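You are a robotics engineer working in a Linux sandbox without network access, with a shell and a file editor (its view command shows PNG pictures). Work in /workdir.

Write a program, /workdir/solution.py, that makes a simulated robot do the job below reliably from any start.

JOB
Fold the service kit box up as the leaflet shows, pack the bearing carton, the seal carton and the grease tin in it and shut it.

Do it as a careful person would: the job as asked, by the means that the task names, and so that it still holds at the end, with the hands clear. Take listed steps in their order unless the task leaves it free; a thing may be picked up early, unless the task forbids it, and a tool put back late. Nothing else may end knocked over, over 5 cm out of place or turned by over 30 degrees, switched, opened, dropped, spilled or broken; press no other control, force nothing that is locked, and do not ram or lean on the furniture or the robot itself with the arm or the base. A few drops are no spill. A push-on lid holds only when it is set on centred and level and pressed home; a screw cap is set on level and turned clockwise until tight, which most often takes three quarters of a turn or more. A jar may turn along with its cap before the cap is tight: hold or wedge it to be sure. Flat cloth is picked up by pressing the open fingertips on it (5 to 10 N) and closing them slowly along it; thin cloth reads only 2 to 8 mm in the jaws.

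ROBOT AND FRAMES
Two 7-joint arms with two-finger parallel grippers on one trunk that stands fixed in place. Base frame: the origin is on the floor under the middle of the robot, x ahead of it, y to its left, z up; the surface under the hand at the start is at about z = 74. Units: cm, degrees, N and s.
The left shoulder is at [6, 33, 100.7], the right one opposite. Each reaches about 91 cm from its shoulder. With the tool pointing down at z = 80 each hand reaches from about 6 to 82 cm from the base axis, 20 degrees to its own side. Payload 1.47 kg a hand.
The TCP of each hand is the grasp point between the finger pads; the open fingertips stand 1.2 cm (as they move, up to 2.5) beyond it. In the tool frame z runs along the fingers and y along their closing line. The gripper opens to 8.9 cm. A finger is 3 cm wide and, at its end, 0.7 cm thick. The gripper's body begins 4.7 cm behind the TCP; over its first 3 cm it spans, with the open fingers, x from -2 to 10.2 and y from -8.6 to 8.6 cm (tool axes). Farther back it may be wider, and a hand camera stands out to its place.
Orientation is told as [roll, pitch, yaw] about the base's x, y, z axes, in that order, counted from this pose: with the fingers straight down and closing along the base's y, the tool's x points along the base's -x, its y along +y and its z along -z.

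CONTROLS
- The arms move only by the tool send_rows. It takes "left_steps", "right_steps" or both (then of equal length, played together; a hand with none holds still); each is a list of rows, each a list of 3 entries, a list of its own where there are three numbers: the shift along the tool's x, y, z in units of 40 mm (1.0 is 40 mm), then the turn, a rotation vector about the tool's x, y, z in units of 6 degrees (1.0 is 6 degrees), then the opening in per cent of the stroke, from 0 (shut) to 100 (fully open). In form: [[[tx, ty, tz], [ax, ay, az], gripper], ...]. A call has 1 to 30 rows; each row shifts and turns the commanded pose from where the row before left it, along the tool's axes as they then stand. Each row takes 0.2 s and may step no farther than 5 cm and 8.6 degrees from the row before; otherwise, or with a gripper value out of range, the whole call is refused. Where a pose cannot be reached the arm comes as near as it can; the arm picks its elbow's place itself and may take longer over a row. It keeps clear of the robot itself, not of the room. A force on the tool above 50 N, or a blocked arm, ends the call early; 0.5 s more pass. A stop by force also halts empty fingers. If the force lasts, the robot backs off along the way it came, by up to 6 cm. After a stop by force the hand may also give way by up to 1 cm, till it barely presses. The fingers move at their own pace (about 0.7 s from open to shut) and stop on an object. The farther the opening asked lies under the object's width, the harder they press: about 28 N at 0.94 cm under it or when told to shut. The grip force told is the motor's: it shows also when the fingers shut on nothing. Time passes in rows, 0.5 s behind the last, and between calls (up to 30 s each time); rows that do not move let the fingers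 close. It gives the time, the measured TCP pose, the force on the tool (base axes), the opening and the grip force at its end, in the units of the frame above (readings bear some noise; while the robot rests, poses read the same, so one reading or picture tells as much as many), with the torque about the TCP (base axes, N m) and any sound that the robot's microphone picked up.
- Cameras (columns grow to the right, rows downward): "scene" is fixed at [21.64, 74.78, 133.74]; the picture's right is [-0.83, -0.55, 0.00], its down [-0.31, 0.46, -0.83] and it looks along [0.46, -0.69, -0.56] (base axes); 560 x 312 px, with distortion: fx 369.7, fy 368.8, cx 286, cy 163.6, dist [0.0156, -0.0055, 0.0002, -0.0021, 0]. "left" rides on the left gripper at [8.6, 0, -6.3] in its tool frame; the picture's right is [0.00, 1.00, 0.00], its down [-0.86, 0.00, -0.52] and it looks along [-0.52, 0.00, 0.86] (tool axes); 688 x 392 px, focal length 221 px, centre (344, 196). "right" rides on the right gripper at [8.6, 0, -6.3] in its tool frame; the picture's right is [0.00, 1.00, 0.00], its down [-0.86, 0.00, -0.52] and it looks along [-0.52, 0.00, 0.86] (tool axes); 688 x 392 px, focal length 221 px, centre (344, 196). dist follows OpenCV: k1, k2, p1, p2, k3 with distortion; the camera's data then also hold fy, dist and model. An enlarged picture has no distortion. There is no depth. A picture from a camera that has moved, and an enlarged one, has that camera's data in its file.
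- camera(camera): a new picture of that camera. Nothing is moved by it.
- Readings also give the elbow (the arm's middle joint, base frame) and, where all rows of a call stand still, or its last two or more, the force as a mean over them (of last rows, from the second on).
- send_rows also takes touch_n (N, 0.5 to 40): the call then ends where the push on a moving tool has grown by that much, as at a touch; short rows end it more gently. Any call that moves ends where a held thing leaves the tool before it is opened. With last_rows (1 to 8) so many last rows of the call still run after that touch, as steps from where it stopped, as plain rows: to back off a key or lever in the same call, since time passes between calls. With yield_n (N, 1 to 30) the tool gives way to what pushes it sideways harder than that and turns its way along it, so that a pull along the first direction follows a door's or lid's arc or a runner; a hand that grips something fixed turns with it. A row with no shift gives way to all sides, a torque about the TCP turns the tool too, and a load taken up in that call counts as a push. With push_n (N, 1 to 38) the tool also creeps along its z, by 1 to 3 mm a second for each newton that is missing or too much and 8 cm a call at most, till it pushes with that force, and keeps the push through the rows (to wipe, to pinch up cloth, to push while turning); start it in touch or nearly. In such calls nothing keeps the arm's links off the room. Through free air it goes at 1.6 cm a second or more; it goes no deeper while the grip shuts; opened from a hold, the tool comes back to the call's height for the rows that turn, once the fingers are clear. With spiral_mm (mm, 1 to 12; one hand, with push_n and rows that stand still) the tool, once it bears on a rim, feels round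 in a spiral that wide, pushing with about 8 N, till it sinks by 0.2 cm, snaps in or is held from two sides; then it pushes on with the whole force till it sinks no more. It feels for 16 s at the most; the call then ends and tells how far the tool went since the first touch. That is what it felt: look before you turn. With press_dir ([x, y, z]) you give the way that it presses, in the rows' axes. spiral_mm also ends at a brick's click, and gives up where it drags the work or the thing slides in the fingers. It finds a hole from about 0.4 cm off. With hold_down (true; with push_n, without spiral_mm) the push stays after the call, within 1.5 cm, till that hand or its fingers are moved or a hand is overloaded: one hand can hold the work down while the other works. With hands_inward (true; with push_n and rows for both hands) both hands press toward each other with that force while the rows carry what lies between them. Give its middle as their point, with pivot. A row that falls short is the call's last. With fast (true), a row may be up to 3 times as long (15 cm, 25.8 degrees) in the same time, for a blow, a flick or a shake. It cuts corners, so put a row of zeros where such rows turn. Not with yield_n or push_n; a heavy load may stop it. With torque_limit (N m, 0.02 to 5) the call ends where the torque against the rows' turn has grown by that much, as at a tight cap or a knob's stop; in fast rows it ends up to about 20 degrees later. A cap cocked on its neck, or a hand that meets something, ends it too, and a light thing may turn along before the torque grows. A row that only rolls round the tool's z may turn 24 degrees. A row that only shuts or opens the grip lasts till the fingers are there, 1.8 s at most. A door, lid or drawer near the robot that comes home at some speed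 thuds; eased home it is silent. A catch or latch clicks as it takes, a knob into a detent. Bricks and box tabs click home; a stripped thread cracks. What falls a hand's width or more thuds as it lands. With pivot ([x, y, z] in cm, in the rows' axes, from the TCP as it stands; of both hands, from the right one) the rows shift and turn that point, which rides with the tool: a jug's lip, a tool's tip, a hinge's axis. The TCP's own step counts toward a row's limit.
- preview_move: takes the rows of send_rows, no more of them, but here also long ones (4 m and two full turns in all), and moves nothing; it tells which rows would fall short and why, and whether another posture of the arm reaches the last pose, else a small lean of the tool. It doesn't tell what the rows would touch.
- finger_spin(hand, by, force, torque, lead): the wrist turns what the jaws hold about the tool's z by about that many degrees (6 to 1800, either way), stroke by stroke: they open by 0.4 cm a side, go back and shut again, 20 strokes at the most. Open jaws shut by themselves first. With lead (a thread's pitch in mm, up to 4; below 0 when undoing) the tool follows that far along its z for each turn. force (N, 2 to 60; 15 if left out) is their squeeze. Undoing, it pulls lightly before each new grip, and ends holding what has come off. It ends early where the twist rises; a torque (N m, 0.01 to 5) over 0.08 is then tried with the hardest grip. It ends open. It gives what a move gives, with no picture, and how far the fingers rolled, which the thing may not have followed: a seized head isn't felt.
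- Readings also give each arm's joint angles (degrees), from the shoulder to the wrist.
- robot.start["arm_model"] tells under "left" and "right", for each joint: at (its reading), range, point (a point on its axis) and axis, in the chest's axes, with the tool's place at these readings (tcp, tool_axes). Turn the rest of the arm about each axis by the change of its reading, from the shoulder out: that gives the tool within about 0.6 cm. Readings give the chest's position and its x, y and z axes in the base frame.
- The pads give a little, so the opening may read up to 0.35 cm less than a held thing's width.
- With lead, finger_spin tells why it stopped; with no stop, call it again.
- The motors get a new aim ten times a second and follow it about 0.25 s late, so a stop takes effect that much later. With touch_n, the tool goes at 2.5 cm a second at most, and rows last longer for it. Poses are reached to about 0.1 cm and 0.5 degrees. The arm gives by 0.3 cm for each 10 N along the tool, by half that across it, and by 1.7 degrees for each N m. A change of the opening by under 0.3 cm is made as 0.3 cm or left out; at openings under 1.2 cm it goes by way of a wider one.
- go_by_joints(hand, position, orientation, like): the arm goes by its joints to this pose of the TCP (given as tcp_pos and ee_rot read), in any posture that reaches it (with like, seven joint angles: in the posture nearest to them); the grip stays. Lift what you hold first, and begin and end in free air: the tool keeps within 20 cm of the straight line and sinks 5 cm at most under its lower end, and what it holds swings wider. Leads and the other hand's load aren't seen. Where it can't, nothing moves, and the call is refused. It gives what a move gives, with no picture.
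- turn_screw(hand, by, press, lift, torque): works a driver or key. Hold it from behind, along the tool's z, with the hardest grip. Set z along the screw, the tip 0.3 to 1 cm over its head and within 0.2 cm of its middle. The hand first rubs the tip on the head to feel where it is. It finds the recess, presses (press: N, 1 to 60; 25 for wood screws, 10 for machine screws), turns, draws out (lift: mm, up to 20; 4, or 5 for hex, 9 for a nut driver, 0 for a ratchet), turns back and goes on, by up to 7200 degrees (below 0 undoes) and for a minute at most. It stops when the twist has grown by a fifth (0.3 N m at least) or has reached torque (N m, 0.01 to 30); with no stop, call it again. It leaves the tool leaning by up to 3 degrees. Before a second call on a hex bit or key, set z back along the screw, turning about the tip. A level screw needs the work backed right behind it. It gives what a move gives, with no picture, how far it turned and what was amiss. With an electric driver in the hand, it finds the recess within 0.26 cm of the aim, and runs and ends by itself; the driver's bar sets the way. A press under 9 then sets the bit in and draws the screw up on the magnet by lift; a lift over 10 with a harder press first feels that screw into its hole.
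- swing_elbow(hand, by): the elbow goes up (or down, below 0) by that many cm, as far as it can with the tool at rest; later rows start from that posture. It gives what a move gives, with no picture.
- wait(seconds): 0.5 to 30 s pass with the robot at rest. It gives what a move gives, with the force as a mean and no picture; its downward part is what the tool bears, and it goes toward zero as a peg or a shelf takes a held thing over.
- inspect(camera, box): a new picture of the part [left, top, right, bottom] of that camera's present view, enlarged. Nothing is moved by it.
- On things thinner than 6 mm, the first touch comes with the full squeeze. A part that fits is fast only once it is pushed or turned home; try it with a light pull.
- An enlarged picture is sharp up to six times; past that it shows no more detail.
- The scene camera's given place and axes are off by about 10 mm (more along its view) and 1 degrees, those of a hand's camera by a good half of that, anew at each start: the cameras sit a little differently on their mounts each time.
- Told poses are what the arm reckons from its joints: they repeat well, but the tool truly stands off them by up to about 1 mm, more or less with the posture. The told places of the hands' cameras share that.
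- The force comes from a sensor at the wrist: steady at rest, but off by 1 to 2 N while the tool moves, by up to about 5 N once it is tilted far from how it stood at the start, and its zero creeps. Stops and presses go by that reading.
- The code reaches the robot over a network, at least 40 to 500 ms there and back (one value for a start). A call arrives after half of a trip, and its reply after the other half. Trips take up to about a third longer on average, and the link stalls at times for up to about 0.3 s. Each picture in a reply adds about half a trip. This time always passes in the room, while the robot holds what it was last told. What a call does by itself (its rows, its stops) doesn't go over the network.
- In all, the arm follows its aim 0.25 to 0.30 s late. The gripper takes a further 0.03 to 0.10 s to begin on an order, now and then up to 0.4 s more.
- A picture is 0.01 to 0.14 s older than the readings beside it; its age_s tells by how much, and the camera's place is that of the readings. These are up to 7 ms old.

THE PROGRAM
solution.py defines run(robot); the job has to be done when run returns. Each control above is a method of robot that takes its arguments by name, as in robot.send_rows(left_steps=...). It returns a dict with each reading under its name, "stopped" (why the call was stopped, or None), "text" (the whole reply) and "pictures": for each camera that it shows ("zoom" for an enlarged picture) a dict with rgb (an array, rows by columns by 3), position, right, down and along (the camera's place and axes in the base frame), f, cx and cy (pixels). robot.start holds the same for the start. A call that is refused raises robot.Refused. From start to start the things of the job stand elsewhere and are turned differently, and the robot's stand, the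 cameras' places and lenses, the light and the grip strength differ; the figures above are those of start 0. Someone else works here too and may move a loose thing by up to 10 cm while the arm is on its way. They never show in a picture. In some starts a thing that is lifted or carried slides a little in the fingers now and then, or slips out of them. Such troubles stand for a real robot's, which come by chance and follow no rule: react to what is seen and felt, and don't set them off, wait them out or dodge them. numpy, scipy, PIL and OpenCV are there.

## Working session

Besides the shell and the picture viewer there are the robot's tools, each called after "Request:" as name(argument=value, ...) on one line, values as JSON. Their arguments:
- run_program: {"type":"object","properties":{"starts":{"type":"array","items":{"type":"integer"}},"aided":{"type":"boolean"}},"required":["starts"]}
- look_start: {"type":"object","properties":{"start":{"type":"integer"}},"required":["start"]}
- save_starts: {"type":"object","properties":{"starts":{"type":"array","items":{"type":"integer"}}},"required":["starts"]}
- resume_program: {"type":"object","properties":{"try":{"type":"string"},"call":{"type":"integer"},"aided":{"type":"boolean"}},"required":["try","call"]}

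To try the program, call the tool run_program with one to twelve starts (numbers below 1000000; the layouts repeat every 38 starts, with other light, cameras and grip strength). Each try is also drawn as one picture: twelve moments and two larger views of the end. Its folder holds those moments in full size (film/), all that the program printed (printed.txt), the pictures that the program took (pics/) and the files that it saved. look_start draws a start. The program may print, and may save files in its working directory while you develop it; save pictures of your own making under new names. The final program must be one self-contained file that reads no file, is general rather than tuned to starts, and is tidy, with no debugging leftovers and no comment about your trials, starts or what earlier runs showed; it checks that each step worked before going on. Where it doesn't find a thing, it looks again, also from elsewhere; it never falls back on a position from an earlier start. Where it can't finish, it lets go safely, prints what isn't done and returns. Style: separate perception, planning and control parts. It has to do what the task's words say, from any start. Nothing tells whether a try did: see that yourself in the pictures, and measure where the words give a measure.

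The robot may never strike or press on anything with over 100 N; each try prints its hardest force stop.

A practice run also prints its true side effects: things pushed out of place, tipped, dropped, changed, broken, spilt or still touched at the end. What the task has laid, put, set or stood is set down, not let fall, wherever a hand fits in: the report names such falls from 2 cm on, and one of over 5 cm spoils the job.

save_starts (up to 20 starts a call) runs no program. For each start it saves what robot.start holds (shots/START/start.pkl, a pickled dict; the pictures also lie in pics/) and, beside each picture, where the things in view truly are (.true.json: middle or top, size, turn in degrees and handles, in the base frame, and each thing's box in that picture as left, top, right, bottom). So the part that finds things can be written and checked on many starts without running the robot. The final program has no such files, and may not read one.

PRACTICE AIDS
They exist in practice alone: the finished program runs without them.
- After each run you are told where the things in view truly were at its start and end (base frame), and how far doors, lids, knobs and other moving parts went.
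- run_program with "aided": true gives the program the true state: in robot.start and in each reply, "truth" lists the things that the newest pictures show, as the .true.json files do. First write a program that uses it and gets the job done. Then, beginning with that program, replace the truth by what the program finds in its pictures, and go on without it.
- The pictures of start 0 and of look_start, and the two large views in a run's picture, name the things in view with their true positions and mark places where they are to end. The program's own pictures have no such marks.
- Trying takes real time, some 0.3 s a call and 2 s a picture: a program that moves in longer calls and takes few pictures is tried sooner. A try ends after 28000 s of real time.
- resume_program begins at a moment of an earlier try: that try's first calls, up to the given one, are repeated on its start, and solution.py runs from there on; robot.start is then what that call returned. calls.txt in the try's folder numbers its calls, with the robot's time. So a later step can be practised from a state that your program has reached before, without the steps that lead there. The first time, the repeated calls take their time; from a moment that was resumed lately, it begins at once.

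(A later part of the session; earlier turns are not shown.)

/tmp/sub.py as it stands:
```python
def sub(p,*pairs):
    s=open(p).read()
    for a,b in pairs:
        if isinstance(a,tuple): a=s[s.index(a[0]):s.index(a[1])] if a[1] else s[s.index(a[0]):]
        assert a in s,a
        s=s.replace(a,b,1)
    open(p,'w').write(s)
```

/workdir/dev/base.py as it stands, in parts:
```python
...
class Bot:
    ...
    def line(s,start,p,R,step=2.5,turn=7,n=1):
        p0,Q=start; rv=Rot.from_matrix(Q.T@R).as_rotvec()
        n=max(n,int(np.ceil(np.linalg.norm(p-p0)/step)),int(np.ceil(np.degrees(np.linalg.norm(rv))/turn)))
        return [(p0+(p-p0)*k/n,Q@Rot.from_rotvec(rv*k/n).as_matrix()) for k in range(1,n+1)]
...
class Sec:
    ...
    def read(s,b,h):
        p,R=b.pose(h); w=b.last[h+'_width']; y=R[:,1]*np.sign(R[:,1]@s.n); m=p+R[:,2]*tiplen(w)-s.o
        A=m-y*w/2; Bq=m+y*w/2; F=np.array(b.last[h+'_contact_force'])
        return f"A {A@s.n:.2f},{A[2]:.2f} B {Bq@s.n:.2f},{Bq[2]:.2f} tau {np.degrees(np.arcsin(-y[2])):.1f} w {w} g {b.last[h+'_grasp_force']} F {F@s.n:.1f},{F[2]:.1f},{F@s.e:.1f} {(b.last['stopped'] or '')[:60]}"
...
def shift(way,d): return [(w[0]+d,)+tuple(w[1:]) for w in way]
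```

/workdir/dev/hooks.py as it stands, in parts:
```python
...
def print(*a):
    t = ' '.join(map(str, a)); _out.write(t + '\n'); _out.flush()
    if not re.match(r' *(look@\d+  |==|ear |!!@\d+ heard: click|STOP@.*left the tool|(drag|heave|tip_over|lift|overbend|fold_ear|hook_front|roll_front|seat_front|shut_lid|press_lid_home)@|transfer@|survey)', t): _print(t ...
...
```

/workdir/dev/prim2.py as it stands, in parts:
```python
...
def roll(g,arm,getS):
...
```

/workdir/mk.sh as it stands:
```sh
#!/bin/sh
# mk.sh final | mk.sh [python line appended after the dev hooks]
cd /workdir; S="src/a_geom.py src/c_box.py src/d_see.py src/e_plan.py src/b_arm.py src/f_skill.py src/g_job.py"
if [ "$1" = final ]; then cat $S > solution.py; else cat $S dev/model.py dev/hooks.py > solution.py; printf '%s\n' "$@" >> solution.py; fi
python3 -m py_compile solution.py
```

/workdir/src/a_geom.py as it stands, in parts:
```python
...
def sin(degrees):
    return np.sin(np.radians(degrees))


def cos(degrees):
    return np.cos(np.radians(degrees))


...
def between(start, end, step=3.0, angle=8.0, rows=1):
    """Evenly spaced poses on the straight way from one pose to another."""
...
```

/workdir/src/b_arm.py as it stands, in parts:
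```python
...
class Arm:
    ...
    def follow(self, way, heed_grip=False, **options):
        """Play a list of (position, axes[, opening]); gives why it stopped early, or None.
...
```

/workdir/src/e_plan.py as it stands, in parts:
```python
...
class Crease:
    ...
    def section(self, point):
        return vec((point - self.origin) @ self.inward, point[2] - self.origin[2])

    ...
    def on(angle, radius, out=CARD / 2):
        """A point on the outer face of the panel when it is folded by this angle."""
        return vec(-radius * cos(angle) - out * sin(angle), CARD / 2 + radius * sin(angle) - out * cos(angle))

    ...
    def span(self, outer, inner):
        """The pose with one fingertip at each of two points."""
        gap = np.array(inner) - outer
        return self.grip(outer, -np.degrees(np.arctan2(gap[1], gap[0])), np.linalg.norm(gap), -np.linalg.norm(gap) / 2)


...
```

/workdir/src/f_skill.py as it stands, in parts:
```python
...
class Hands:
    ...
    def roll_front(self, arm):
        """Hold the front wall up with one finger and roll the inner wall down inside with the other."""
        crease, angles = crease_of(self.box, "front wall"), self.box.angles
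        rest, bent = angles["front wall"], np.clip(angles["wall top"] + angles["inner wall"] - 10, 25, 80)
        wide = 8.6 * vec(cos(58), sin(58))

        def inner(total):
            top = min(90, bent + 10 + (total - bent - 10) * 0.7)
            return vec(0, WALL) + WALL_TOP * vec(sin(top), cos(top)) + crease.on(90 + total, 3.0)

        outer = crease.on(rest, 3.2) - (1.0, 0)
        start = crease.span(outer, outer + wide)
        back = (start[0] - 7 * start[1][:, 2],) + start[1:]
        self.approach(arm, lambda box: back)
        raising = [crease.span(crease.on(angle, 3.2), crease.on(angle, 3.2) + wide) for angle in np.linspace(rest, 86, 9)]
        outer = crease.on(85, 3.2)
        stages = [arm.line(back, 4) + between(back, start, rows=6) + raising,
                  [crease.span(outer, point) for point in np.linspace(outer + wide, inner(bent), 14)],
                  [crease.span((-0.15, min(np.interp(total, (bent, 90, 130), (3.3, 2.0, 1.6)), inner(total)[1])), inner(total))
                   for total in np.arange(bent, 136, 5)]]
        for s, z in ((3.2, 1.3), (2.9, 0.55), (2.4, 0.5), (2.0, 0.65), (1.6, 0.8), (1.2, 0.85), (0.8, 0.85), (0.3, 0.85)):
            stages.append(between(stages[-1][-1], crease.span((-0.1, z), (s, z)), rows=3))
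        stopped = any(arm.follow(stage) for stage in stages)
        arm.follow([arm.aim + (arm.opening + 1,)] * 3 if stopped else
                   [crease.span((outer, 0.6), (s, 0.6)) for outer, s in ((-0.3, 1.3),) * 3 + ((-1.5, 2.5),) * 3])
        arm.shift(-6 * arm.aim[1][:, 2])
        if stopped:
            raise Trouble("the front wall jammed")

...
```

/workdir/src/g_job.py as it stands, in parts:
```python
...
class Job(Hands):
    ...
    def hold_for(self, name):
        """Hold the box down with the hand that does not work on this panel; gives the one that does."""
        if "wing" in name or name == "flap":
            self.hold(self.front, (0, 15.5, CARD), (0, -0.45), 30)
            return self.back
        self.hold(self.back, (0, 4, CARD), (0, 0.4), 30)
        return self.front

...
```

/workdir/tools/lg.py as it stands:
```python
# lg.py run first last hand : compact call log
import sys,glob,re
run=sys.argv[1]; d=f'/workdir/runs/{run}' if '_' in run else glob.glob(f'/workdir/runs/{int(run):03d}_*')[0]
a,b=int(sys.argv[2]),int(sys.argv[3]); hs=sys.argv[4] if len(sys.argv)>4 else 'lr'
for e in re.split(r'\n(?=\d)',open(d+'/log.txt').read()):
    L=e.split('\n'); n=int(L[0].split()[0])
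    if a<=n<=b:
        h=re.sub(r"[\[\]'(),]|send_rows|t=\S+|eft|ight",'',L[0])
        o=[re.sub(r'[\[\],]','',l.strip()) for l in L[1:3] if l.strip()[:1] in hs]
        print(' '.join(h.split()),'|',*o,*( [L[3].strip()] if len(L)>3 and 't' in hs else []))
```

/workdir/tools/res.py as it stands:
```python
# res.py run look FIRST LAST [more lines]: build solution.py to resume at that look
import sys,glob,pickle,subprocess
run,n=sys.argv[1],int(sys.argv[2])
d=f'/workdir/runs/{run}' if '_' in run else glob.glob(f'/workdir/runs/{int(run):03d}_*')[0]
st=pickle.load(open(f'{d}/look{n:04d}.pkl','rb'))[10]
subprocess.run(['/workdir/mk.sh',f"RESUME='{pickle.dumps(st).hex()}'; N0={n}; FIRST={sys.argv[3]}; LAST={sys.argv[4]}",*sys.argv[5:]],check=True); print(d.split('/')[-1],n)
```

```bash
cd /workdir; cat > tools/roll.py <<'E'
# roll.py RUN_startN [nth]: the calls of one roll in the crease's section
import sys,re,numpy as np
d='/workdir/runs/'+sys.argv[1]; nth=int(sys.argv[2]) if len(sys.argv)>2 else 0
ends=[int(x) for x in re.findall(r'^roll_front@(\d+)',open(d+'/dev.txt').read(),re.M)]
a,b=ends[nth]-int(sys.argv[3] if len(sys.argv)>3 else 12),ends[nth]
for e in re.split(r'\n(?=\d)',open(d+'/log.txt').read()):
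    L=e.split('\n'); n=int(L[0].split()[0])
    if a<=n<=b and 'send_rows' in L[0]:
        h='l' if "'left'" in L[0] else 'r'; l=L[1 if h=='l' else 2]
        g=lambda k:np.array(eval(re.search(k+r'=(\[.*?\])',l).group(1)))
        p,r,F=g('p'),g(' r'),g('F'); w=float(re.search(r'w=([\d.]+)',l).group(1))
        pl=[float(x) for x in re.search(r'\[(.*?)\]',L[3]).group(1).split()]; ls=1 if h=='r' else -1
        yaw=np.radians(pl[2]); v=np.array([-np.sin(yaw),np.cos(yaw)])*ls
        s=(p[:2]-pl[:2])@v+8.15; t=np.radians(abs(r[0])); tl=np.sqrt(5.5**2-(3.546-(8.88-w)/2)**2)-3.004
        c=np.array([s,p[2]-74])+tl*np.array([np.sin(t),-np.cos(t)]); k=w/2*np.array([np.cos(t),np.sin(t)])
        st=dict(re.findall(r'(\w+)=(-?\d+)',L[3]))
        print(n,'rows',re.search(r"', (\d+)",L[0]).group(1),'tilt %.0f w %.2f'%(abs(r[0]),w),'out',(c-k).round(2),'in',(c+k).round(2),'Fs %.1f Fz %.1f'%(F[:2]@v,F[2]),*[st.get(x,0) for x in('FW','WT','IW')])
E
for s in 071_start76 071_start77 071_start82 071_start113 071_start84; do echo $s; python3 tools/roll.py $s; done
```

```text
071_start76
324 rows 19 tilt 58 w 8.64 out [-0.45  3.32] in [ 4.17 10.63] Fs -4.0 Fz 0.4 83 49 0
325 rows 14 tilt 56 w 4.45 out [-0.47  3.38] in [2.02 7.07] Fs -3.4 Fz 1.1 83 49 0
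326 rows 21 tilt 6 w 3.11 out [-0.13  1.91] in [2.97 2.22] Fs -1.5 Fz 6.9 91 98 28
327 rows 3 tilt 0 w 3.37 out [-0.16  1.49] in [3.21 1.49] Fs -0.0 Fz 3.3 90 97 37
328 rows 3 tilt 0 w 3.11 out [-0.15  0.93] in [2.96 0.94] Fs -1.7 Fz 6.6 91 98 44
329 rows 3 tilt 0 w 2.48 out [-0.18  0.43] in [2.3  0.43] Fs -2.2 Fz 0.0 89 97 58
330 rows 3 tilt 0 w 2.45 out [-0.2   0.46] in [2.25 0.47] Fs -0.4 Fz -2.3 89 97 59
331 rows 3 tilt 1 w 2.16 out [-0.18  0.44] in [1.98 0.47] Fs 1.0 Fz -6.1 88 88 73
332 rows 3 tilt 0 w 1.64 out [-0.18  0.5 ] in [1.46 0.51] Fs 0.1 Fz -6.7 88 76 93
333 rows 3 tilt 0 w 0.95 out [-0.13  0.71] in [0.82 0.71] Fs -0.7 Fz -3.6 90 78 102
334 rows 3 tilt 0 w 0.92 out [-0.14  0.71] in [0.78 0.71] Fs 3.3 Fz -2.8 90 79 102
335 rows 6 tilt 0 w 3.96 out [-1.44  0.57] in [2.52 0.58] Fs -0.0 Fz 0.2 89 80 99
336 rows 2 tilt 0 w 3.96 out [-1.45  6.48] in [2.51 6.49] Fs -0.1 Fz -0.6 89 80 99
071_start77
343 rows 19 tilt 58 w 8.68 out [-0.49  3.31] in [ 4.15 10.64] Fs -2.3 Fz -3.2 82 38 0
344 rows 14 tilt 65 w 4.43 out [-0.41  3.31] in [1.49 7.31] Fs -2.3 Fz -1.6 84 39 0
345 rows 23 tilt 6 w 3.20 out [-0.06  1.87] in [3.12 2.22] Fs -0.0 Fz 5.1 91 98 27
346 rows 3 tilt 0 w 3.28 out [-0.07  1.62] in [3.21 1.62] Fs -2.3 Fz 7.2 91 98 35
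347 rows 3 tilt 0 w 3.13 out [-0.08  0.88] in [3.05 0.88] Fs -1.0 Fz 4.1 91 98 45
348 rows 3 tilt 0 w 2.81 out [-0.13  0.54] in [2.68 0.54] Fs -0.4 Fz 1.5 89 97 52
349 rows 3 tilt 0 w 2.48 out [-0.14  0.46] in [2.34 0.47] Fs 1.2 Fz -1.3 89 97 58
350 rows 3 tilt 0 w 2.41 out [-0.14  0.43] in [2.27 0.45] Fs 2.7 Fz -4.0 88 95 62
351 rows 3 tilt 1 w 2.02 out [-0.16  0.48] in [1.86 0.51] Fs 2.0 Fz -3.0 88 83 81
352 rows 3 tilt 0 w 1.40 out [-0.12  0.53] in [1.28 0.54] Fs 2.3 Fz -2.9 89 71 102
353 rows 3 tilt 0 w 0.97 out [-0.12  0.54] in [0.85 0.54] Fs 2.0 Fz -2.5 90 72 109
354 rows 6 tilt 0 w 3.96 out [-1.42  0.52] in [2.54 0.52] Fs 0.3 Fz -0.4 89 78 101
355 rows 2 tilt 0 w 3.96 out [-1.4   6.52] in [2.56 6.52] Fs 0.3 Fz -0.7 89 78 100
071_start82
310 rows 19 tilt 58 w 8.64 out [-0.4   3.31] in [ 4.22 10.62] Fs -3.1 Fz -2.3 84 41 0
311 rows 14 tilt 65 w 4.40 out [-0.35  3.38] in [1.54 7.35] Fs -2.4 Fz -0.4 84 41 0
312 rows 23 tilt 6 w 3.16 out [-0.11  2.01] in [3.03 2.36] Fs -3.8 Fz 8.1 91 98 25
313 rows 3 tilt 0 w 3.44 out [-0.16  1.8 ] in [3.28 1.81] Fs -4.0 Fz 7.7 91 98 31
314 rows 3 tilt 0 w 4.00 out [-0.55  0.65] in [3.45 0.66] Fs -2.4 Fz 2.4 84 86 41
315 rows 3 tilt 0 w 3.96 out [-0.57  0.64] in [3.39 0.65] Fs 1.8 Fz 0.3 84 84 44
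316 rows 3 tilt 0 w 3.40 out [-0.69  0.56] in [2.71 0.57] Fs 0.3 Fz -2.6 83 44 96
317 rows 3 tilt 0 w 3.20 out [-0.61  0.58] in [2.59 0.58] Fs 2.1 Fz -6.2 84 31 109
318 rows 3 tilt 0 w 3.20 out [-0.6  0.6] in [2.6 0.6] Fs 4.9 Fz -6.8 84 30 110
319 rows 3 tilt 0 w 3.16 out [-0.57  0.6 ] in [2.59 0.61] Fs 6.5 Fz -6.9 84 28 111
320 rows 3 tilt 0 w 3.12 out [-0.55  0.62] in [2.57 0.63] Fs 9.5 Fz -6.0 84 23 116
321 rows 6 tilt 0 w 4.08 out [-1.41  0.64] in [2.67 0.65] Fs -1.9 Fz 0.3 70 41 66
322 rows 2 tilt 0 w 4.04 out [-1.38  6.51] in [2.66 6.51] Fs -0.4 Fz -0.2 52 42 66
071_start113
311 rows 19 tilt 58 w 8.71 out [-0.38  3.26] in [ 4.27 10.62] Fs -5.1 Fz -0.8 84 37 0
312 rows 14 tilt 64 w 4.49 out [-0.33  3.37] in [1.6  7.42] Fs -4.7 Fz 2.3 86 37 0
313 rows 23 tilt 7 w 3.20 out [-0.13  2.08] in [3.05 2.45] Fs -5.9 Fz 10.8 91 98 23
314 rows 3 tilt 0 w 4.22 out [-0.31  1.62] in [3.91 1.62] Fs -1.8 Fz 5.1 88 95 17
315 rows 3 tilt 0 w 3.99 out [-0.23  1.02] in [3.76 1.03] Fs -0.5 Fz 6.8 89 98 23
316 rows 3 tilt 0 w 3.93 out [-0.29  0.92] in [3.64 0.94] Fs 1.6 Fz 5.3 88 98 25
317 rows 3 tilt 0 w 3.93 out [-0.28  0.91] in [3.65 0.93] Fs 4.4 Fz 0.6 87 97 27
318 rows 3 tilt 1 w 3.93 out [-0.29  0.9 ] in [3.64 0.94] Fs 7.4 Fz -0.4 87 97 27
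319 rows 3 tilt 1 w 3.93 out [-0.32  0.89] in [3.61 0.93] Fs 10.0 Fz -0.3 87 97 27
320 rows 3 tilt 1 w 3.93 out [-0.32  0.9 ] in [3.61 0.94] Fs 10.9 Fz -0.5 87 96 29
321 rows 3 tilt 1 w 3.89 out [-0.31  0.84] in [3.58 0.89] Fs 11.8 Fz -0.4 87 95 30
322 rows 6 tilt 0 w 4.16 out [-0.6   0.73] in [3.56 0.76] Fs 5.9 Fz 1.2 86 95 28
323 rows 2 tilt 0 w 3.93 out [-1.15  6.56] in [2.78 6.58] Fs -0.6 Fz -0.3 52 56 14
071_start84
328 rows 14 tilt 65 w 4.48 out [-0.49  3.33] in [1.4  7.39] Fs -0.9 Fz 2.2 82 40 0
329 rows 23 tilt 6 w 4.32 out [-0.74  2.32] in [3.56 2.79] Fs -2.5 Fz 11.3 78 79 7
330 rows 3 tilt 0 w 4.32 out [-0.59  2.33] in [3.73 2.36] Fs -4.0 Fz 16.9 82 80 8
331 rows 3 tilt 0 w 4.36 out [-0.7   1.98] in [3.66 2.02] Fs -4.2 Fz 23.0 81 86 8
332 rows 3 tilt 0 w 4.36 out [-0.98  1.83] in [3.38 1.87] Fs -5.4 Fz 21.4 76 91 9
333 rows 3 tilt 0 w 4.36 out [-1.17  1.78] in [3.19 1.81] Fs -4.1 Fz 17.3 74 93 10
334 rows 3 tilt 0 w 4.36 out [-1.24  1.79] in [3.12 1.8 ] Fs -2.0 Fz 14.5 72 94 10
335 rows 3 tilt 0 w 4.36 out [-1.38  1.75] in [2.98 1.75] Fs 0.1 Fz 11.9 71 94 11
336 rows 3 tilt 0 w 4.36 out [-1.48  1.72] in [2.88 1.73] Fs 1.5 Fz 10.9 69 96 12
337 rows 3 tilt 0 w 4.36 out [-1.57  1.68] in [2.79 1.69] Fs 3.4 Fz 11.3 68 96 13
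338 rows 6 tilt 0 w 4.32 out [-1.54  1.41] in [2.78 1.42] Fs -2.0 Fz 12.2 68 97 13
339 rows 2 tilt 0 w 3.92 out [-1.45  6.55] in [2.47 6.55] Fs -0.4 Fz 0.5 51 56 0
340 rows 1 tilt 0 w 3.92 out [-1.42  6.55] in [2.5  6.56] Fs -0.7 Fz 0.4 51 56 0
```

```bash
cd /workdir; python3 - <<'E'
exec(open('/tmp/sub.py').read())
sub('src/f_skill.py',('crease.on(90 + total, 3.0)','crease.on(90 + total, np.interp(total, (110, 135), (2.4, 2.7)))'),
('((3.2, 1.3), (2.9, 0.55), (2.4, 0.5), (2.0, 0.65),','((2.55, 1.6), (2.4, 1.1), (2.25, 0.55), (2.0, 0.6),'))
E
cat > dev/roll.py <<'E'
def _roll(j):
    j.roll_front(j.hold_for("front wall"))
E
python3 tools/res.py 071_start82 307 9 9 "$(cat dev/roll.py)" "SETUP=_roll"
```

```text
071_start82 307
```

Request:
resume_program(try="071_start82", call=307, aided=true)

```text
start 82: the program ran to its end; ended at 593 s after 15 calls; force stops 0; side effects: kit box is still touched; picture: runs/072_start82/film.png
truly, at the start (base frame, cm): service kit box middle [61.8, -0.9, 74.1], turned 173.0 degrees; bearing carton middle [70.1, -46.4, 74.8], turned -78.0 degrees; service kit box inside top [61.7, -1.0, 74.3], turned 173.0 degrees; seal carton middle [41.8, -37.9, 74.8], turned 120.0 degrees; grease tin middle [69.9, 29.2, 74.9], turned -166.0 degrees; service kit box right front ear middle [52.0, 10.6, 74.1], turned to 0.0 degrees (shut 90.0, open 0.0); service kit box right side middle [50.8, 0.5, 74.1], turned to 0.0 degrees (shut 90.0, open 0.0); service kit box right lid wing middle [49.3, -19.4, 74.1], turned to 0.0 degrees (shut 90.0, open 0.0); service kit box front wall middle [63.0, 9.1, 74.1], turned to -0.0 degrees (shut 90.0, open 0.0); service kit box wall top middle [63.3, 11.4, 74.1], turned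 to 0.0 degrees (shut 90.0, open 0.0); service kit box right back ear middle [49.6, -9.4, 74.1], turned to 0.0 degrees (shut 90.0, open 0.0); service kit box inner wall middle [63.5, 13.5, 74.1], turned to 0.0 degrees (shut 90.0, open 0.0); service kit box lid middle [59.4, -20.3, 74.1], turned to 0.0 degrees (shut 90.0, open 0.0); service kit box lid flap middle [58.3, -29.4, 74.1], turned to 0.0 degrees (shut 90.0, open 0.0); service kit box back wall middle [60.5, -10.9, 74.1], turned to -0.0 degrees (shut 90.0, open 0.0); service kit box left front ear middle [74.0, 7.9, 74.1], turned to 0.0 degrees (shut 90.0, open 0.0)
truly, at the end (base frame, cm): service kit box middle [53.0, 5.2, 74.1], turned 180.0 degrees; bearing carton middle [70.1, -46.4, 74.8], turned -78.0 degrees; service kit box inside top [53.0, 5.0, 74.3], turned 180.0 degrees; seal carton middle [41.8, -37.9, 74.8], turned 120.0 degrees; grease tin middle [65.8, 36.0, 74.9], turned -166.0 degrees; service kit box inner wall middle [53.0, 13.8, 78.6], turned to 44.6 degrees (shut 90.0, open 0.0); service kit box wall top middle [53.0, 15.5, 77.5], turned to 56.9 degrees (shut 90.0, open 0.0); service kit box back wall middle [52.9, -4.9, 74.2], turned to 0.0 degrees (shut 90.0, open 0.0); service kit box front wall middle [53.0, 14.5, 75.7], turned to 52.3 degrees (shut 90.0, open 0.0); service kit box right back ear middle [46.0, -2.9, 76.0], turned to 83.3 degrees (shut 90.0, open 0.0); service kit box left back ear middle [59.9, -2.9, 76.0], turned to 83.5 degrees (shut 90.0, open 0.0); service kit box right front ear middle [46.2, 13.2, 76.0], turned to 86.9 degrees (shut 90.0, open 0.0); service kit box right side middle [43.8, 5.2, 76.1], turned to 90.1 degrees (shut 90.0, open 0.0); service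 kit box left front ear middle [59.8, 13.1, 76.0], turned to 86.9 degrees (shut 90.0, open 0.0); service kit box left side middle [62.1, 5.1, 76.1], turned to 90.1 degrees (shut 90.0, open 0.0); service kit box lid middle [52.9, -14.5, 74.2], turned to -0.0 degrees (shut 90.0, open 0.0)
truly, parts that move: service kit box right front ear turns from 90 (shut) to 0 (open) degrees: 0 at the start, -78.9 to 158 on the way, 86.9 at the end; service kit box right side turns from 90 (shut) to 0 (open) degrees: 0 at the start, 0 to 160.7 on the way, 90.1 at the end; service kit box right lid wing turns from 90 (shut) to 0 (open) degrees: 0 at the start, 0 to 2.9 on the way, 1.4 at the end; service kit box front wall turns from 90 (shut) to 0 (open) degrees: -0 at the start, -0 to 90.7 on the way, 52.3 at the end; service kit box wall top turns from 90 (shut) to 0 (open) degrees: 0 at the start, 0 to 98.4 on the way, 56.9 at the end; service kit box right back ear turns from 90 (shut) to 0 (open) degrees: 0 at the start, -78.9 to 157.6 on the way, 83.3 at the end; service kit box inner wall turns from 90 (shut) to 0 (open) degrees: 0 at the start, 0 to 90.2 on the way, 44.6 at the end; service kit box lid turns from 90 (shut) to 0 (open) degrees: 0 at the start, 0 to 1 on the way, -0 at the end
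The box is folded, packed and shut.
end fS=90 nS=90 fFE=87 nFE=87 fBE=84 nBE=83 FW=52 WT=57 IW=45 cpu 1
```

```bash
cd /workdir; python3 tools/roll.py $(ls runs | tail -1) 0 14
```

```text
308 rows 2 tilt 0 w 8.56 out [-7.15 13.68] in [ 1.41 13.68] Fs -0.1 Fz 0.2 38 41 0
310 rows 19 tilt 58 w 8.64 out [-0.36  3.31] in [ 4.23 10.63] Fs -3.5 Fz -1.6 84 41 0
311 rows 14 tilt 65 w 3.84 out [-0.39  3.38] in [1.24 6.86] Fs -3.0 Fz 0.7 84 41 0
312 rows 23 tilt 11 w 2.96 out [-0.11  2.03] in [2.79 2.61] Fs -3.7 Fz 7.6 91 98 23
313 rows 3 tilt 0 w 2.80 out [-0.14  2.03] in [2.66 2.03] Fs -4.2 Fz 7.4 91 98 35
314 rows 3 tilt 0 w 2.68 out [-0.16  1.71] in [2.52 1.71] Fs -4.5 Fz 10.3 91 98 42
315 rows 3 tilt 0 w 2.52 out [-0.15  1.12] in [2.37 1.12] Fs -4.1 Fz 8.5 91 98 51
316 rows 3 tilt 0 w 2.36 out [-0.15  1.03] in [2.21 1.03] Fs -3.0 Fz 6.5 90 98 55
317 rows 3 tilt 0 w 2.20 out [-0.19  1.01] in [2.01 1.02] Fs -1.7 Fz 2.6 89 97 59
318 rows 3 tilt 1 w 2.00 out [-0.23  1.01] in [1.77 1.04] Fs -0.0 Fz 2.1 88 89 71
319 rows 3 tilt 1 w 1.72 out [-0.17  1.02] in [1.55 1.05] Fs 0.5 Fz 1.5 88 81 84
320 rows 3 tilt 1 w 1.60 out [-0.2   1.04] in [1.4  1.07] Fs 2.2 Fz 1.2 88 78 90
321 rows 6 tilt 0 w 4.08 out [-1.36  0.64] in [2.72 0.65] Fs 1.0 Fz 0.4 86 81 65
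322 rows 2 tilt 0 w 3.84 out [-1.31  6.66] in [2.53 6.66] Fs -0.4 Fz -0.2 52 57 45
```

```bash
cd /workdir; grep -n "for s, z in" -A8 src/f_skill.py; python3 - <<'E'
exec(open('/tmp/sub.py').read())
sub('src/f_skill.py',(('        for s, z in ((2.55','        arm.shift(-6 * arm.aim[1][:, 2])'),'''        for s, z in ((2.55, 1.6), (2.45, 1.0), (2.4, 0.4), (2.2, 0.4)):
            stages.append(between(stages[-1][-1], crease.span((-0.1, z), (s, z)), rows=3))
        stopped = any(arm.follow(stage) for stage in stages)
        low = crease.section(arm.tip)[1]
        for s, lift in ((2.0, 0.15), (1.6, 0.35), (1.2, 0.45), (0.8, 0.45), (0.3, 0.45)):
            stopped = stopped or arm.follow(arm.line(crease.span((-0.1, low + lift), (s, low + lift)), 3))
        arm.follow([arm.aim + (arm.opening + 1,)] * 3 if stopped else
                   [crease.span((outer, low + 0.1), (s, low + 0.1)) for outer, s in ((-0.3, 1.3),) * 3 + ((-1.5, 2.5),) * 3])
'''))
E
python3 tools/res.py 071_start82 307 9 9 "$(cat dev/roll.py)" "SETUP=_roll"
```

```text
312:        for s, z in ((2.55, 1.6), (2.4, 1.1), (2.25, 0.55), (2.0, 0.6), (1.6, 0.8), (1.2, 0.85), (0.8, 0.85), (0.3, 0.85)):
313-            stages.append(between(stages[-1][-1], crease.span((-0.1, z), (s, z)), rows=3))
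314-        stopped = any(arm.follow(stage) for stage in stages)
315-        arm.follow([arm.aim + (arm.opening + 1,)] * 3 if stopped else
316-                   [crease.span((outer, 0.6), (s, 0.6)) for outer, s in ((-0.3, 1.3),) * 3 + ((-1.5, 2.5),) * 3])
317-        arm.shift(-6 * arm.aim[1][:, 2])
318-        if stopped:
319-            raise Trouble("the front wall jammed")
320-
071_start82 307
```

Request:
resume_program(try="071_start82", call=307, aided=true)

```text
start 82: the program ran to its end; ended at 595 s after 17 calls; force stops 0; side effects: kit box is still touched; picture: runs/073_start82/film.png
truly, at the start (base frame, cm): service kit box middle [61.8, -0.9, 74.1], turned 173.0 degrees; bearing carton middle [70.1, -46.4, 74.8], turned -78.0 degrees; service kit box inside top [61.7, -1.0, 74.3], turned 173.0 degrees; seal carton middle [41.8, -37.9, 74.8], turned 120.0 degrees; grease tin middle [69.9, 29.2, 74.9], turned -166.0 degrees; service kit box right front ear middle [52.0, 10.6, 74.1], turned to 0.0 degrees (shut 90.0, open 0.0); service kit box right side middle [50.8, 0.5, 74.1], turned to 0.0 degrees (shut 90.0, open 0.0); service kit box right lid wing middle [49.3, -19.4, 74.1], turned to 0.0 degrees (shut 90.0, open 0.0); service kit box front wall middle [63.0, 9.1, 74.1], turned to -0.0 degrees (shut 90.0, open 0.0); service kit box wall top middle [63.3, 11.4, 74.1], turned to 0.0 degrees (shut 90.0, open 0.0); service kit box right back ear middle [49.6, -9.4, 74.1], turned to 0.0 degrees (shut 90.0, open 0.0); service kit box inner wall middle [63.5, 13.5, 74.1], turned to 0.0 degrees (shut 90.0, open 0.0); service kit box lid middle [59.4, -20.3, 74.1], turned to 0.0 degrees (shut 90.0, open 0.0); service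 kit box lid flap middle [58.3, -29.4, 74.1], turned to 0.0 degrees (shut 90.0, open 0.0); service kit box back wall middle [60.5, -10.9, 74.1], turned to -0.0 degrees (shut 90.0, open 0.0); service kit box left front ear middle [74.0, 7.9, 74.1], turned to 0.0 degrees (shut 90.0, open 0.0)
truly, at the end (base frame, cm): service kit box middle [52.9, 5.2, 74.1], turned -180.0 degrees; bearing carton middle [70.1, -46.4, 74.8], turned -78.0 degrees; service kit box inside top [52.9, 5.0, 74.3], turned -180.0 degrees; seal carton middle [41.8, -37.9, 74.8], turned 120.0 degrees; grease tin middle [65.8, 36.0, 74.9], turned -166.0 degrees; service kit box wall top middle [52.9, 13.1, 78.0], turned to 79.0 degrees (shut 90.0, open 0.0); service kit box inner wall middle [52.9, 12.7, 76.2], turned to 99.7 degrees (shut 90.0, open 0.0); service kit box back wall middle [52.9, -4.9, 74.1], turned to 0.0 degrees (shut 90.0, open 0.0); service kit box front wall middle [52.9, 13.4, 76.1], turned to 89.3 degrees (shut 90.0, open 0.0); service kit box right back ear middle [46.0, -2.9, 76.0], turned to 83.3 degrees (shut 90.0, open 0.0); service kit box left back ear middle [59.9, -2.9, 76.0], turned to 83.5 degrees (shut 90.0, open 0.0); service kit box right side middle [43.8, 5.2, 76.1], turned to 90.1 degrees (shut 90.0, open 0.0); service kit box left front ear middle [59.7, 13.1, 76.0], turned to 89.5 degrees (shut 90.0, open 0.0); service kit box right front ear middle [46.1, 13.0, 76.0], turned to 89.5 degrees (shut 90.0, open 0.0); service kit box left side middle [62.1, 5.2, 76.1], turned to 90.2 degrees (shut 90.0, open 0.0); service kit box lid middle [52.9, -14.4, 74.1], turned to -0.0 degrees (shut 90.0, open 0.0)
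truly, parts that move: service kit box right front ear turns from 90 (shut) to 0 (open) degrees: 0 at the start, 0 to 90 on the way, 89.5 at the end; service kit box right side turns from 90 (shut) to 0 (open) degrees: 0 at the start, 0 to 90.1 on the way, 90.1 at the end; service kit box right lid wing turns from 90 (shut) to 0 (open) degrees: 0 at the start, 0 to 0 on the way, 0 at the end; service kit box front wall turns from 90 (shut) to 0 (open) degrees: -0 at the start, -0 to 90.7 on the way, 89.3 at the end; service kit box wall top turns from 90 (shut) to 0 (open) degrees: 0 at the start, 0 to 98.4 on the way, 79 at the end; service kit box right back ear turns from 90 (shut) to 0 (open) degrees: 0 at the start, 0 to 83.3 on the way, 83.3 at the end; service kit box inner wall turns from 90 (shut) to 0 (open) degrees: 0 at the start, 0 to 109.4 on the way, 99.7 at the end; service kit box lid turns from 90 (shut) to 0 (open) degrees: 0 at the start, 0 to 0 on the way, -0 at the end
The box is folded, packed and shut.
end fS=90 nS=90 fFE=90 nFE=90 fBE=84 nBE=83 FW=89 WT=79 IW=100 cpu 1
```

```bash
cd /workdir; python3 tools/roll.py $(ls runs | tail -1) 0 13
```

```text
311 rows 14 tilt 65 w 3.84 out [-0.37  3.41] in [1.27 6.88] Fs -2.8 Fz 1.5 84 41 0
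312 rows 23 tilt 11 w 3.00 out [-0.11  2.  ] in [2.83 2.59] Fs -3.5 Fz 7.1 91 98 22
313 rows 3 tilt 0 w 2.76 out [-0.14  2.01] in [2.62 2.02] Fs -5.2 Fz 8.6 91 98 36
314 rows 3 tilt 0 w 2.76 out [-0.16  1.63] in [2.6  1.64] Fs -3.7 Fz 9.4 91 98 41
315 rows 3 tilt 0 w 2.64 out [-0.15  0.94] in [2.49 0.96] Fs -0.5 Fz -0.1 91 98 51
316 rows 1 tilt 0 w 2.60 out [-0.16  0.84] in [2.44 0.84] Fs -3.8 Fz 8.3 90 98 52
317 rows 3 tilt 0 w 2.48 out [-0.14  0.77] in [2.34 0.78] Fs -3.1 Fz 5.9 90 98 55
318 rows 3 tilt 0 w 2.40 out [-0.19  0.78] in [2.21 0.79] Fs -0.2 Fz -3.5 90 97 57
319 rows 3 tilt 0 w 2.24 out [-0.21  0.88] in [2.03 0.89] Fs 0.9 Fz -6.0 88 94 64
320 rows 3 tilt 1 w 1.92 out [-0.19  0.91] in [1.73 0.94] Fs 0.9 Fz -5.9 88 85 78
321 rows 3 tilt 0 w 1.28 out [-0.14  0.95] in [1.14 0.95] Fs 0.9 Fz -8.0 89 71 103
322 rows 3 tilt 0 w 0.96 out [-0.18  0.89] in [0.78 0.89] Fs 2.1 Fz -8.8 90 71 109
323 rows 6 tilt 0 w 3.96 out [-1.36  0.85] in [2.6  0.86] Fs -0.3 Fz 0.1 89 78 100
324 rows 2 tilt 0 w 3.96 out [-1.35  6.8 ] in [2.61 6.81] Fs -0.1 Fz -0.3 89 79 100
```

```bash
cd /workdir; python3 tools/res.py 071_start82 341 9 9 "$(cat dev/roll.py)" "SETUP=_roll"
```

```text
071_start82 341
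```

Request:
resume_program(try="071_start82", call=341, aided=true)

```text
start 82: the program ran to its end; ended at 649 s after 15 calls; force stops 0; side effects: kit box is still touched; picture: runs/074_start82/film.png
truly, at the start (base frame, cm): service kit box middle [61.8, -0.9, 74.1], turned 173.0 degrees; bearing carton middle [70.1, -46.4, 74.8], turned -78.0 degrees; service kit box inside top [61.7, -1.0, 74.3], turned 173.0 degrees; seal carton middle [41.8, -37.9, 74.8], turned 120.0 degrees; grease tin middle [69.9, 29.2, 74.9], turned -166.0 degrees; service kit box right front ear middle [52.0, 10.6, 74.1], turned to 0.0 degrees (shut 90.0, open 0.0); service kit box right side middle [50.8, 0.5, 74.1], turned to 0.0 degrees (shut 90.0, open 0.0); service kit box right lid wing middle [49.3, -19.4, 74.1], turned to 0.0 degrees (shut 90.0, open 0.0); service kit box front wall middle [63.0, 9.1, 74.1], turned to -0.0 degrees (shut 90.0, open 0.0); service kit box wall top middle [63.3, 11.4, 74.1], turned to 0.0 degrees (shut 90.0, open 0.0); service kit box right back ear middle [49.6, -9.4, 74.1], turned to 0.0 degrees (shut 90.0, open 0.0); service kit box inner wall middle [63.5, 13.5, 74.1], turned to 0.0 degrees (shut 90.0, open 0.0); service kit box lid middle [59.4, -20.3, 74.1], turned to 0.0 degrees (shut 90.0, open 0.0); service kit box lid flap middle [58.3, -29.4, 74.1], turned to 0.0 degrees (shut 90.0, open 0.0); service kit box back wall middle [60.5, -10.9, 74.1], turned to -0.0 degrees (shut 90.0, open 0.0); service kit box left front ear middle [74.0, 7.9, 74.1], turned to 0.0 degrees (shut 90.0, open 0.0)
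truly, at the end (base frame, cm): service kit box middle [52.9, 5.3, 74.1], turned 180.0 degrees; bearing carton middle [70.1, -46.4, 74.8], turned -78.0 degrees; service kit box inside top [52.9, 5.1, 74.3], turned 180.0 degrees; seal carton middle [41.8, -37.9, 74.8], turned 120.0 degrees; grease tin middle [65.8, 36.0, 74.9], turned -166.0 degrees; service kit box wall top middle [53.0, 13.2, 78.1], turned to 72.9 degrees (shut 90.0, open 0.0); service kit box inner wall middle [53.0, 12.8, 76.3], turned to 105.6 degrees (shut 90.0, open 0.0); service kit box front wall middle [53.0, 13.5, 76.1], turned to 89.6 degrees (shut 90.0, open 0.0); service kit box back wall middle [52.9, -4.8, 74.1], turned to 0.0 degrees (shut 90.0, open 0.0); service kit box right back ear middle [46.0, -2.8, 76.0], turned to 83.3 degrees (shut 90.0, open 0.0); service kit box left back ear middle [59.9, -2.8, 76.0], turned to 83.4 degrees (shut 90.0, open 0.0); service kit box right front ear middle [46.2, 13.2, 76.0], turned to 89.5 degrees (shut 90.0, open 0.0); service kit box left front ear middle [59.8, 13.1, 76.0], turned to 89.5 degrees (shut 90.0, open 0.0); service kit box right side middle [43.8, 5.3, 76.1], turned to 90.1 degrees (shut 90.0, open 0.0); service kit box left side middle [62.1, 5.3, 76.1], turned to 90.1 degrees (shut 90.0, open 0.0); service kit box lid middle [52.9, -14.3, 74.2], turned to -0.0 degrees (shut 90.0, open 0.0)
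truly, parts that move: service kit box right front ear turns from 90 (shut) to 0 (open) degrees: 0 at the start, 0 to 90 on the way, 89.5 at the end; service kit box right side turns from 90 (shut) to 0 (open) degrees: 0 at the start, 0 to 90.1 on the way, 90.1 at the end; service kit box right lid wing turns from 90 (shut) to 0 (open) degrees: 0 at the start, 0 to 0 on the way, 0 at the end; service kit box front wall turns from 90 (shut) to 0 (open) degrees: -0 at the start, -0 to 90.7 on the way, 89.6 at the end; service kit box wall top turns from 90 (shut) to 0 (open) degrees: 0 at the start, 0 to 98.4 on the way, 72.9 at the end; service kit box right back ear turns from 90 (shut) to 0 (open) degrees: 0 at the start, 0 to 83.3 on the way, 83.3 at the end; service kit box inner wall turns from 90 (shut) to 0 (open) degrees: 0 at the start, 0 to 115.7 on the way, 105.6 at the end; service kit box lid turns from 90 (shut) to 0 (open) degrees: 0 at the start, 0 to 0 on the way, -0 at the end
The box is folded, packed and shut.
end fS=90 nS=90 fFE=90 nFE=90 fBE=83 nBE=83 FW=90 WT=73 IW=106 cpu 1
```

```bash
cd /workdir; python3 tools/roll.py $(ls runs | tail -1) 0 14
```

```text
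343 rows 19 tilt 58 w 8.64 out [-0.75  3.39] in [ 3.87 10.7 ] Fs -2.7 Fz 0.2 78 42 66
344 rows 14 tilt 21 w 3.68 out [-0.64  3.26] in [2.8  4.56] Fs -2.3 Fz -2.1 80 42 66
345 rows 12 tilt 11 w 2.88 out [-0.35  1.74] in [2.48 2.29] Fs -1.6 Fz 2.6 82 58 80
346 rows 3 tilt 0 w 2.64 out [-0.28  1.64] in [2.36 1.64] Fs -1.2 Fz 2.0 88 63 85
347 rows 3 tilt 0 w 2.36 out [-0.2   1.11] in [2.16 1.11] Fs -1.1 Fz 2.4 88 69 86
348 rows 3 tilt 0 w 2.44 out [-0.3   0.42] in [2.14 0.43] Fs -0.4 Fz 1.5 87 69 87
349 rows 3 tilt 0 w 2.32 out [-0.29  0.4 ] in [2.03 0.42] Fs 1.3 Fz -0.2 87 69 90
350 rows 3 tilt 0 w 2.12 out [-0.27  0.43] in [1.85 0.44] Fs 1.1 Fz -2.6 88 69 93
351 rows 3 tilt 0 w 1.64 out [-0.22  0.81] in [1.42 0.82] Fs 1.7 Fz -0.5 88 70 99
352 rows 3 tilt 0 w 1.36 out [-0.18  0.77] in [1.18 0.78] Fs 3.9 Fz 0.2 89 72 101
353 rows 3 tilt 0 w 1.08 out [-0.14  0.79] in [0.94 0.8 ] Fs 4.2 Fz -0.2 90 70 108
354 rows 3 tilt 0 w 0.92 out [-0.14  0.8 ] in [0.78 0.8 ] Fs 7.8 Fz -0.2 90 71 109
355 rows 6 tilt 0 w 4.04 out [-1.77  0.46] in [2.27 0.46] Fs 0.1 Fz 0.1 90 73 106
356 rows 2 tilt 0 w 4.04 out [-1.75  6.47] in [2.29 6.47] Fs -0.4 Fz -0.2 90 73 106
```

```bash
cd /workdir; grep -B4 -A6 "STOP@429" runs/071_start98/dev.txt | cut -c1-160; python3 tools/lg.py 071_start98 420 434 lrt | cut -c1-260; sed -n '/== shut/,$p' runs/071_start83/dev.txt | cut -c1-160
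```

```text
tip_over@382 nW 37 1  | nW=13 
  look@390  (392, 16) [-0.04  0.06 -0.2 ] nW=11/13
tip_over@407 fW 37 1  | fW=13 
  look@415  (383, 22) [ 0.    0.02 -0.22] fW=11/13
   STOP@429 stopped in row 20 (left hand): the force on the tool passed its limit at 50 N (the readings are from after the
tip_over@432 FL 43  | FL=16 
  look@440  (376, 24) [-0.06  0.04 -0.23] FL=13/16
  look@449  (137, 4) [-0.07  0.15 -0.58]
lift@453 nW 4  | nW=44 
  look@455  (78, 5) [ 0.07  0.21 -0.03] nW=42/44
overbend@462 nW 150 14 3  | nW=102 
420 l 5 | l p=52.8 24.55 77.28 r=19.3 0.1 -179.4 F=-0.2 -0.1 -0.3 w=0.0 j=-22 22 27 129 18 31 -12 r p=53.09 -25.36 94.03 r=0.1 0.1 90.1 F=1.0 0.1 -0.2 w=8.84 j=13 3 -4 118 0 59 99 [53.22 -5.22  0.66] fS=90 nS=90 fFE=90 nFE=90 fBE=85 nBE=83 FW=89 WT=90 IW=89 fW
421 l 6 touch_n 3.0 stopped in row 4 l hand: the force on the tool changed by as much | l p=52.86 24.59 76.71 r=19.3 0.1 -179.4 F=-0.1 -0.1 0.3 w=0.0 j=-22 23 27 129 18 30 -12 r p=53.09 -25.36 94.02 r=0.1 0.1 90.1 F=1.0 -0.2 -0.3 w=8.84 j=13 3 -4 118 0 59 99 [
422 l 4 | l p=52.86 24.59 76.56 r=19.3 0.0 -179.4 F=0.4 0.8 20.5 w=0.0 j=-22 24 26 128 18 30 -12 r p=53.06 -25.38 94.04 r=0.1 0.1 90.1 F=1.0 -0.1 -0.1 w=8.84 j=13 3 -4 118 0 59 99 [53.22 -5.22  0.66] fS=90 nS=90 fFE=90 nFE=90 fBE=85 nBE=83 FW=89 WT=90 IW=89 fW
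423 l 2 push_n np.float6421.544043416928567 | l p=52.86 24.59 76.56 r=19.3 0.0 -179.4 F=-0.7 1.0 23.0 w=0.0 j=-22 24 26 128 18 30 -12 r p=53.06 -25.38 94.04 r=0.1 0.1 90.1 F=1.1 0.0 -0.2 w=8.84 j=13 3 -4 118 0 59 99 [53.22 -5.22  0.66] fS=90 nS=90 fFE=90 nFE=9
425 r 2 | l p=52.86 24.59 76.56 r=19.3 0.0 -179.3 F=-0.6 0.9 23.0 w=0.0 j=-22 24 26 128 18 30 -12 r p=53.05 -25.38 93.99 r=0.0 0.0 90.1 F=0.7 0.0 0.1 w=4.0 j=13 3 -4 118 0 59 99 [53.22 -5.22  0.66] fS=90 nS=90 fFE=90 nFE=90 fBE=85 nBE=83 FW=89 WT=90 IW=89 fW=1
426 go_by_joints r 0 | l p=52.86 24.59 76.55 r=19.3 0.0 -179.4 F=-1.5 0.9 25.1 w=0.0 j=-22 24 26 128 18 30 -12 r p=44.2 -6.18 84.04 r=0.0 -19.8 90.8 F=1.0 0.1 -0.2 w=4.0 j=5 7 25 136 28 31 96 [53.22 -5.22  0.66] fS=90 nS=90 fFE=90 nFE=90 fBE=85 nBE=83 FW=89 WT
427 r 7 | l p=52.86 24.59 76.55 r=19.3 0.0 -179.4 F=-2.1 1.2 26.3 w=0.0 j=-22 24 26 128 18 30 -12 r p=44.17 -6.18 78.31 r=0.1 -19.8 90.8 F=0.9 0.1 -0.3 w=4.0 j=6 16 25 137 30 22 92 [53.22 -5.22  0.66] fS=90 nS=90 fFE=90 nFE=90 fBE=85 nBE=83 FW=89 WT=90 IW=89 f
428 r 6 | l p=52.86 24.59 76.55 r=19.3 0.0 -179.4 F=-1.7 0.9 25.6 w=0.0 j=-22 24 26 128 18 30 -12 r p=44.12 -6.21 78.32 r=0.0 -19.8 90.6 F=0.8 0.0 -0.2 w=0.29 j=6 16 25 137 30 21 92 [53.22 -5.22  0.66] fS=90 nS=90 fFE=90 nFE=90 fBE=85 nBE=83 FW=89 WT=90 IW=89 
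429 r 20 stopped in row 20 l hand: the force on the tool passed its limit | l p=52.9 24.49 76.85 r=19.5 0.1 -179.4 F=-0.8 0.8 4.0 w=0.0 j=-22 23 27 129 18 31 -13 r p=44.12 3.74 96.49 r=-0.2 23.6 90.5 F=0.0 -2.5 1.2 w=0.32 j=38 28 18 80 -22 93 147 [53.16  1.52 
430 l 10 | l p=52.82 24.46 86.11 r=19.3 0.0 -179.4 F=-0.4 -0.1 -0.6 w=0.0 j=-24 10 28 126 21 45 -11 r p=44.12 3.92 96.37 r=-0.2 23.1 90.6 F=0.9 -0.3 -0.3 w=0.29 j=38 28 18 80 -22 92 147 [53.16  1.77  0.46] fS=90 nS=90 fFE=90 nFE=90 fBE=84 nBE=82 FW=89 WT=90 IW
431 r 20 | l p=52.82 24.44 86.08 r=19.4 -0.1 -179.4 F=-0.2 0.0 -0.6 w=0.0 j=-24 10 28 126 21 45 -11 r p=44.14 -5.89 78.29 r=0.0 -20.2 90.8 F=0.1 -0.2 3.0 w=0.29 j=7 16 24 137 31 21 91 [53.24 -4.88  0.12] fS=90 nS=90 fFE=90 nFE=90 fBE=84 nBE=82 FW=89 WT=90 IW=8
432 r 11 | l p=52.83 24.45 86.08 r=19.4 -0.1 -179.4 F=-0.2 0.1 -0.6 w=0.0 j=-24 10 28 126 21 45 -11 r p=43.99 -5.89 84.94 r=0.0 -20.3 90.8 F=0.9 -0.3 -0.1 w=4.0 j=7 5 24 136 30 32 95 [53.26 -4.86  0.12] fS=90 nS=90 fFE=90 nFE=90 fBE=84 nBE=82 FW=89 WT=90 IW=89
433 l 2 | l p=52.85 24.5 87.96 r=19.3 -0.1 -179.4 F=-0.2 0.0 -0.5 w=0.0 j=-24 8 28 125 21 48 -10 r p=44.07 -5.83 85.01 r=0.0 -20.4 90.8 F=0.6 -0.4 -0.4 w=4.0 j=7 5 24 136 30 33 95 [53.26 -4.86  0.12] fS=90 nS=90 fFE=90 nFE=90 fBE=84 nBE=82 FW=89 WT=90 IW=89 fW
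434 r 2 | l p=52.86 24.48 87.94 r=19.4 -0.1 -179.4 F=-0.3 0.0 -0.7 w=0.0 j=-24 8 28 125 21 48 -10 r p=44.02 -5.96 88.07 r=-0.1 -20.3 90.7 F=0.4 -0.2 -0.1 w=4.0 j=7 1 23 135 29 38 97 [53.26 -4.86  0.12] fS=90 nS=90 fFE=90 nFE=90 fBE=84 nBE=82 FW=89 WT=90 IW=89 
== shut the lid @606 t=1084.0
  look@609  (380, 4) [ 0.01  0.25 -0.16] FL=42/37
shutting the lid: the flap does not go in
  look@651  (443, 19) [-0.01  0.1  -0.13] BW=87/86 LID=84/85 FL=56/88
  look@655  (391, 23) [ 0.01  0.19 -0.28] FL=56/88
shut_lid@678  | fS=90 nS=90 fFE=90 nFE=90 fBE=89 nBE=89 FW=89 WT=92 IW=87 BW=87 LID=96 fW=100 nW=100 FL=84 
press_lid_home@682 3.55 | fS=90 nS=90 fFE=90 nFE=90 fBE=89 nBE=89 FW=89 WT=92 IW=87 BW=87 LID=96 fW=100 nW=100 FL=84 
  look@689  (329, 7) [-0.    0.08  0.13] BW=87/87 LID=94/96
The box is folded, packed and shut.
end fS=90 nS=90 fFE=90 nFE=90 fBE=89 nBE=89 FW=89 WT=92 IW=87 BW=87 LID=96 fW=100 nW=100 FL=84 cpu 53
```

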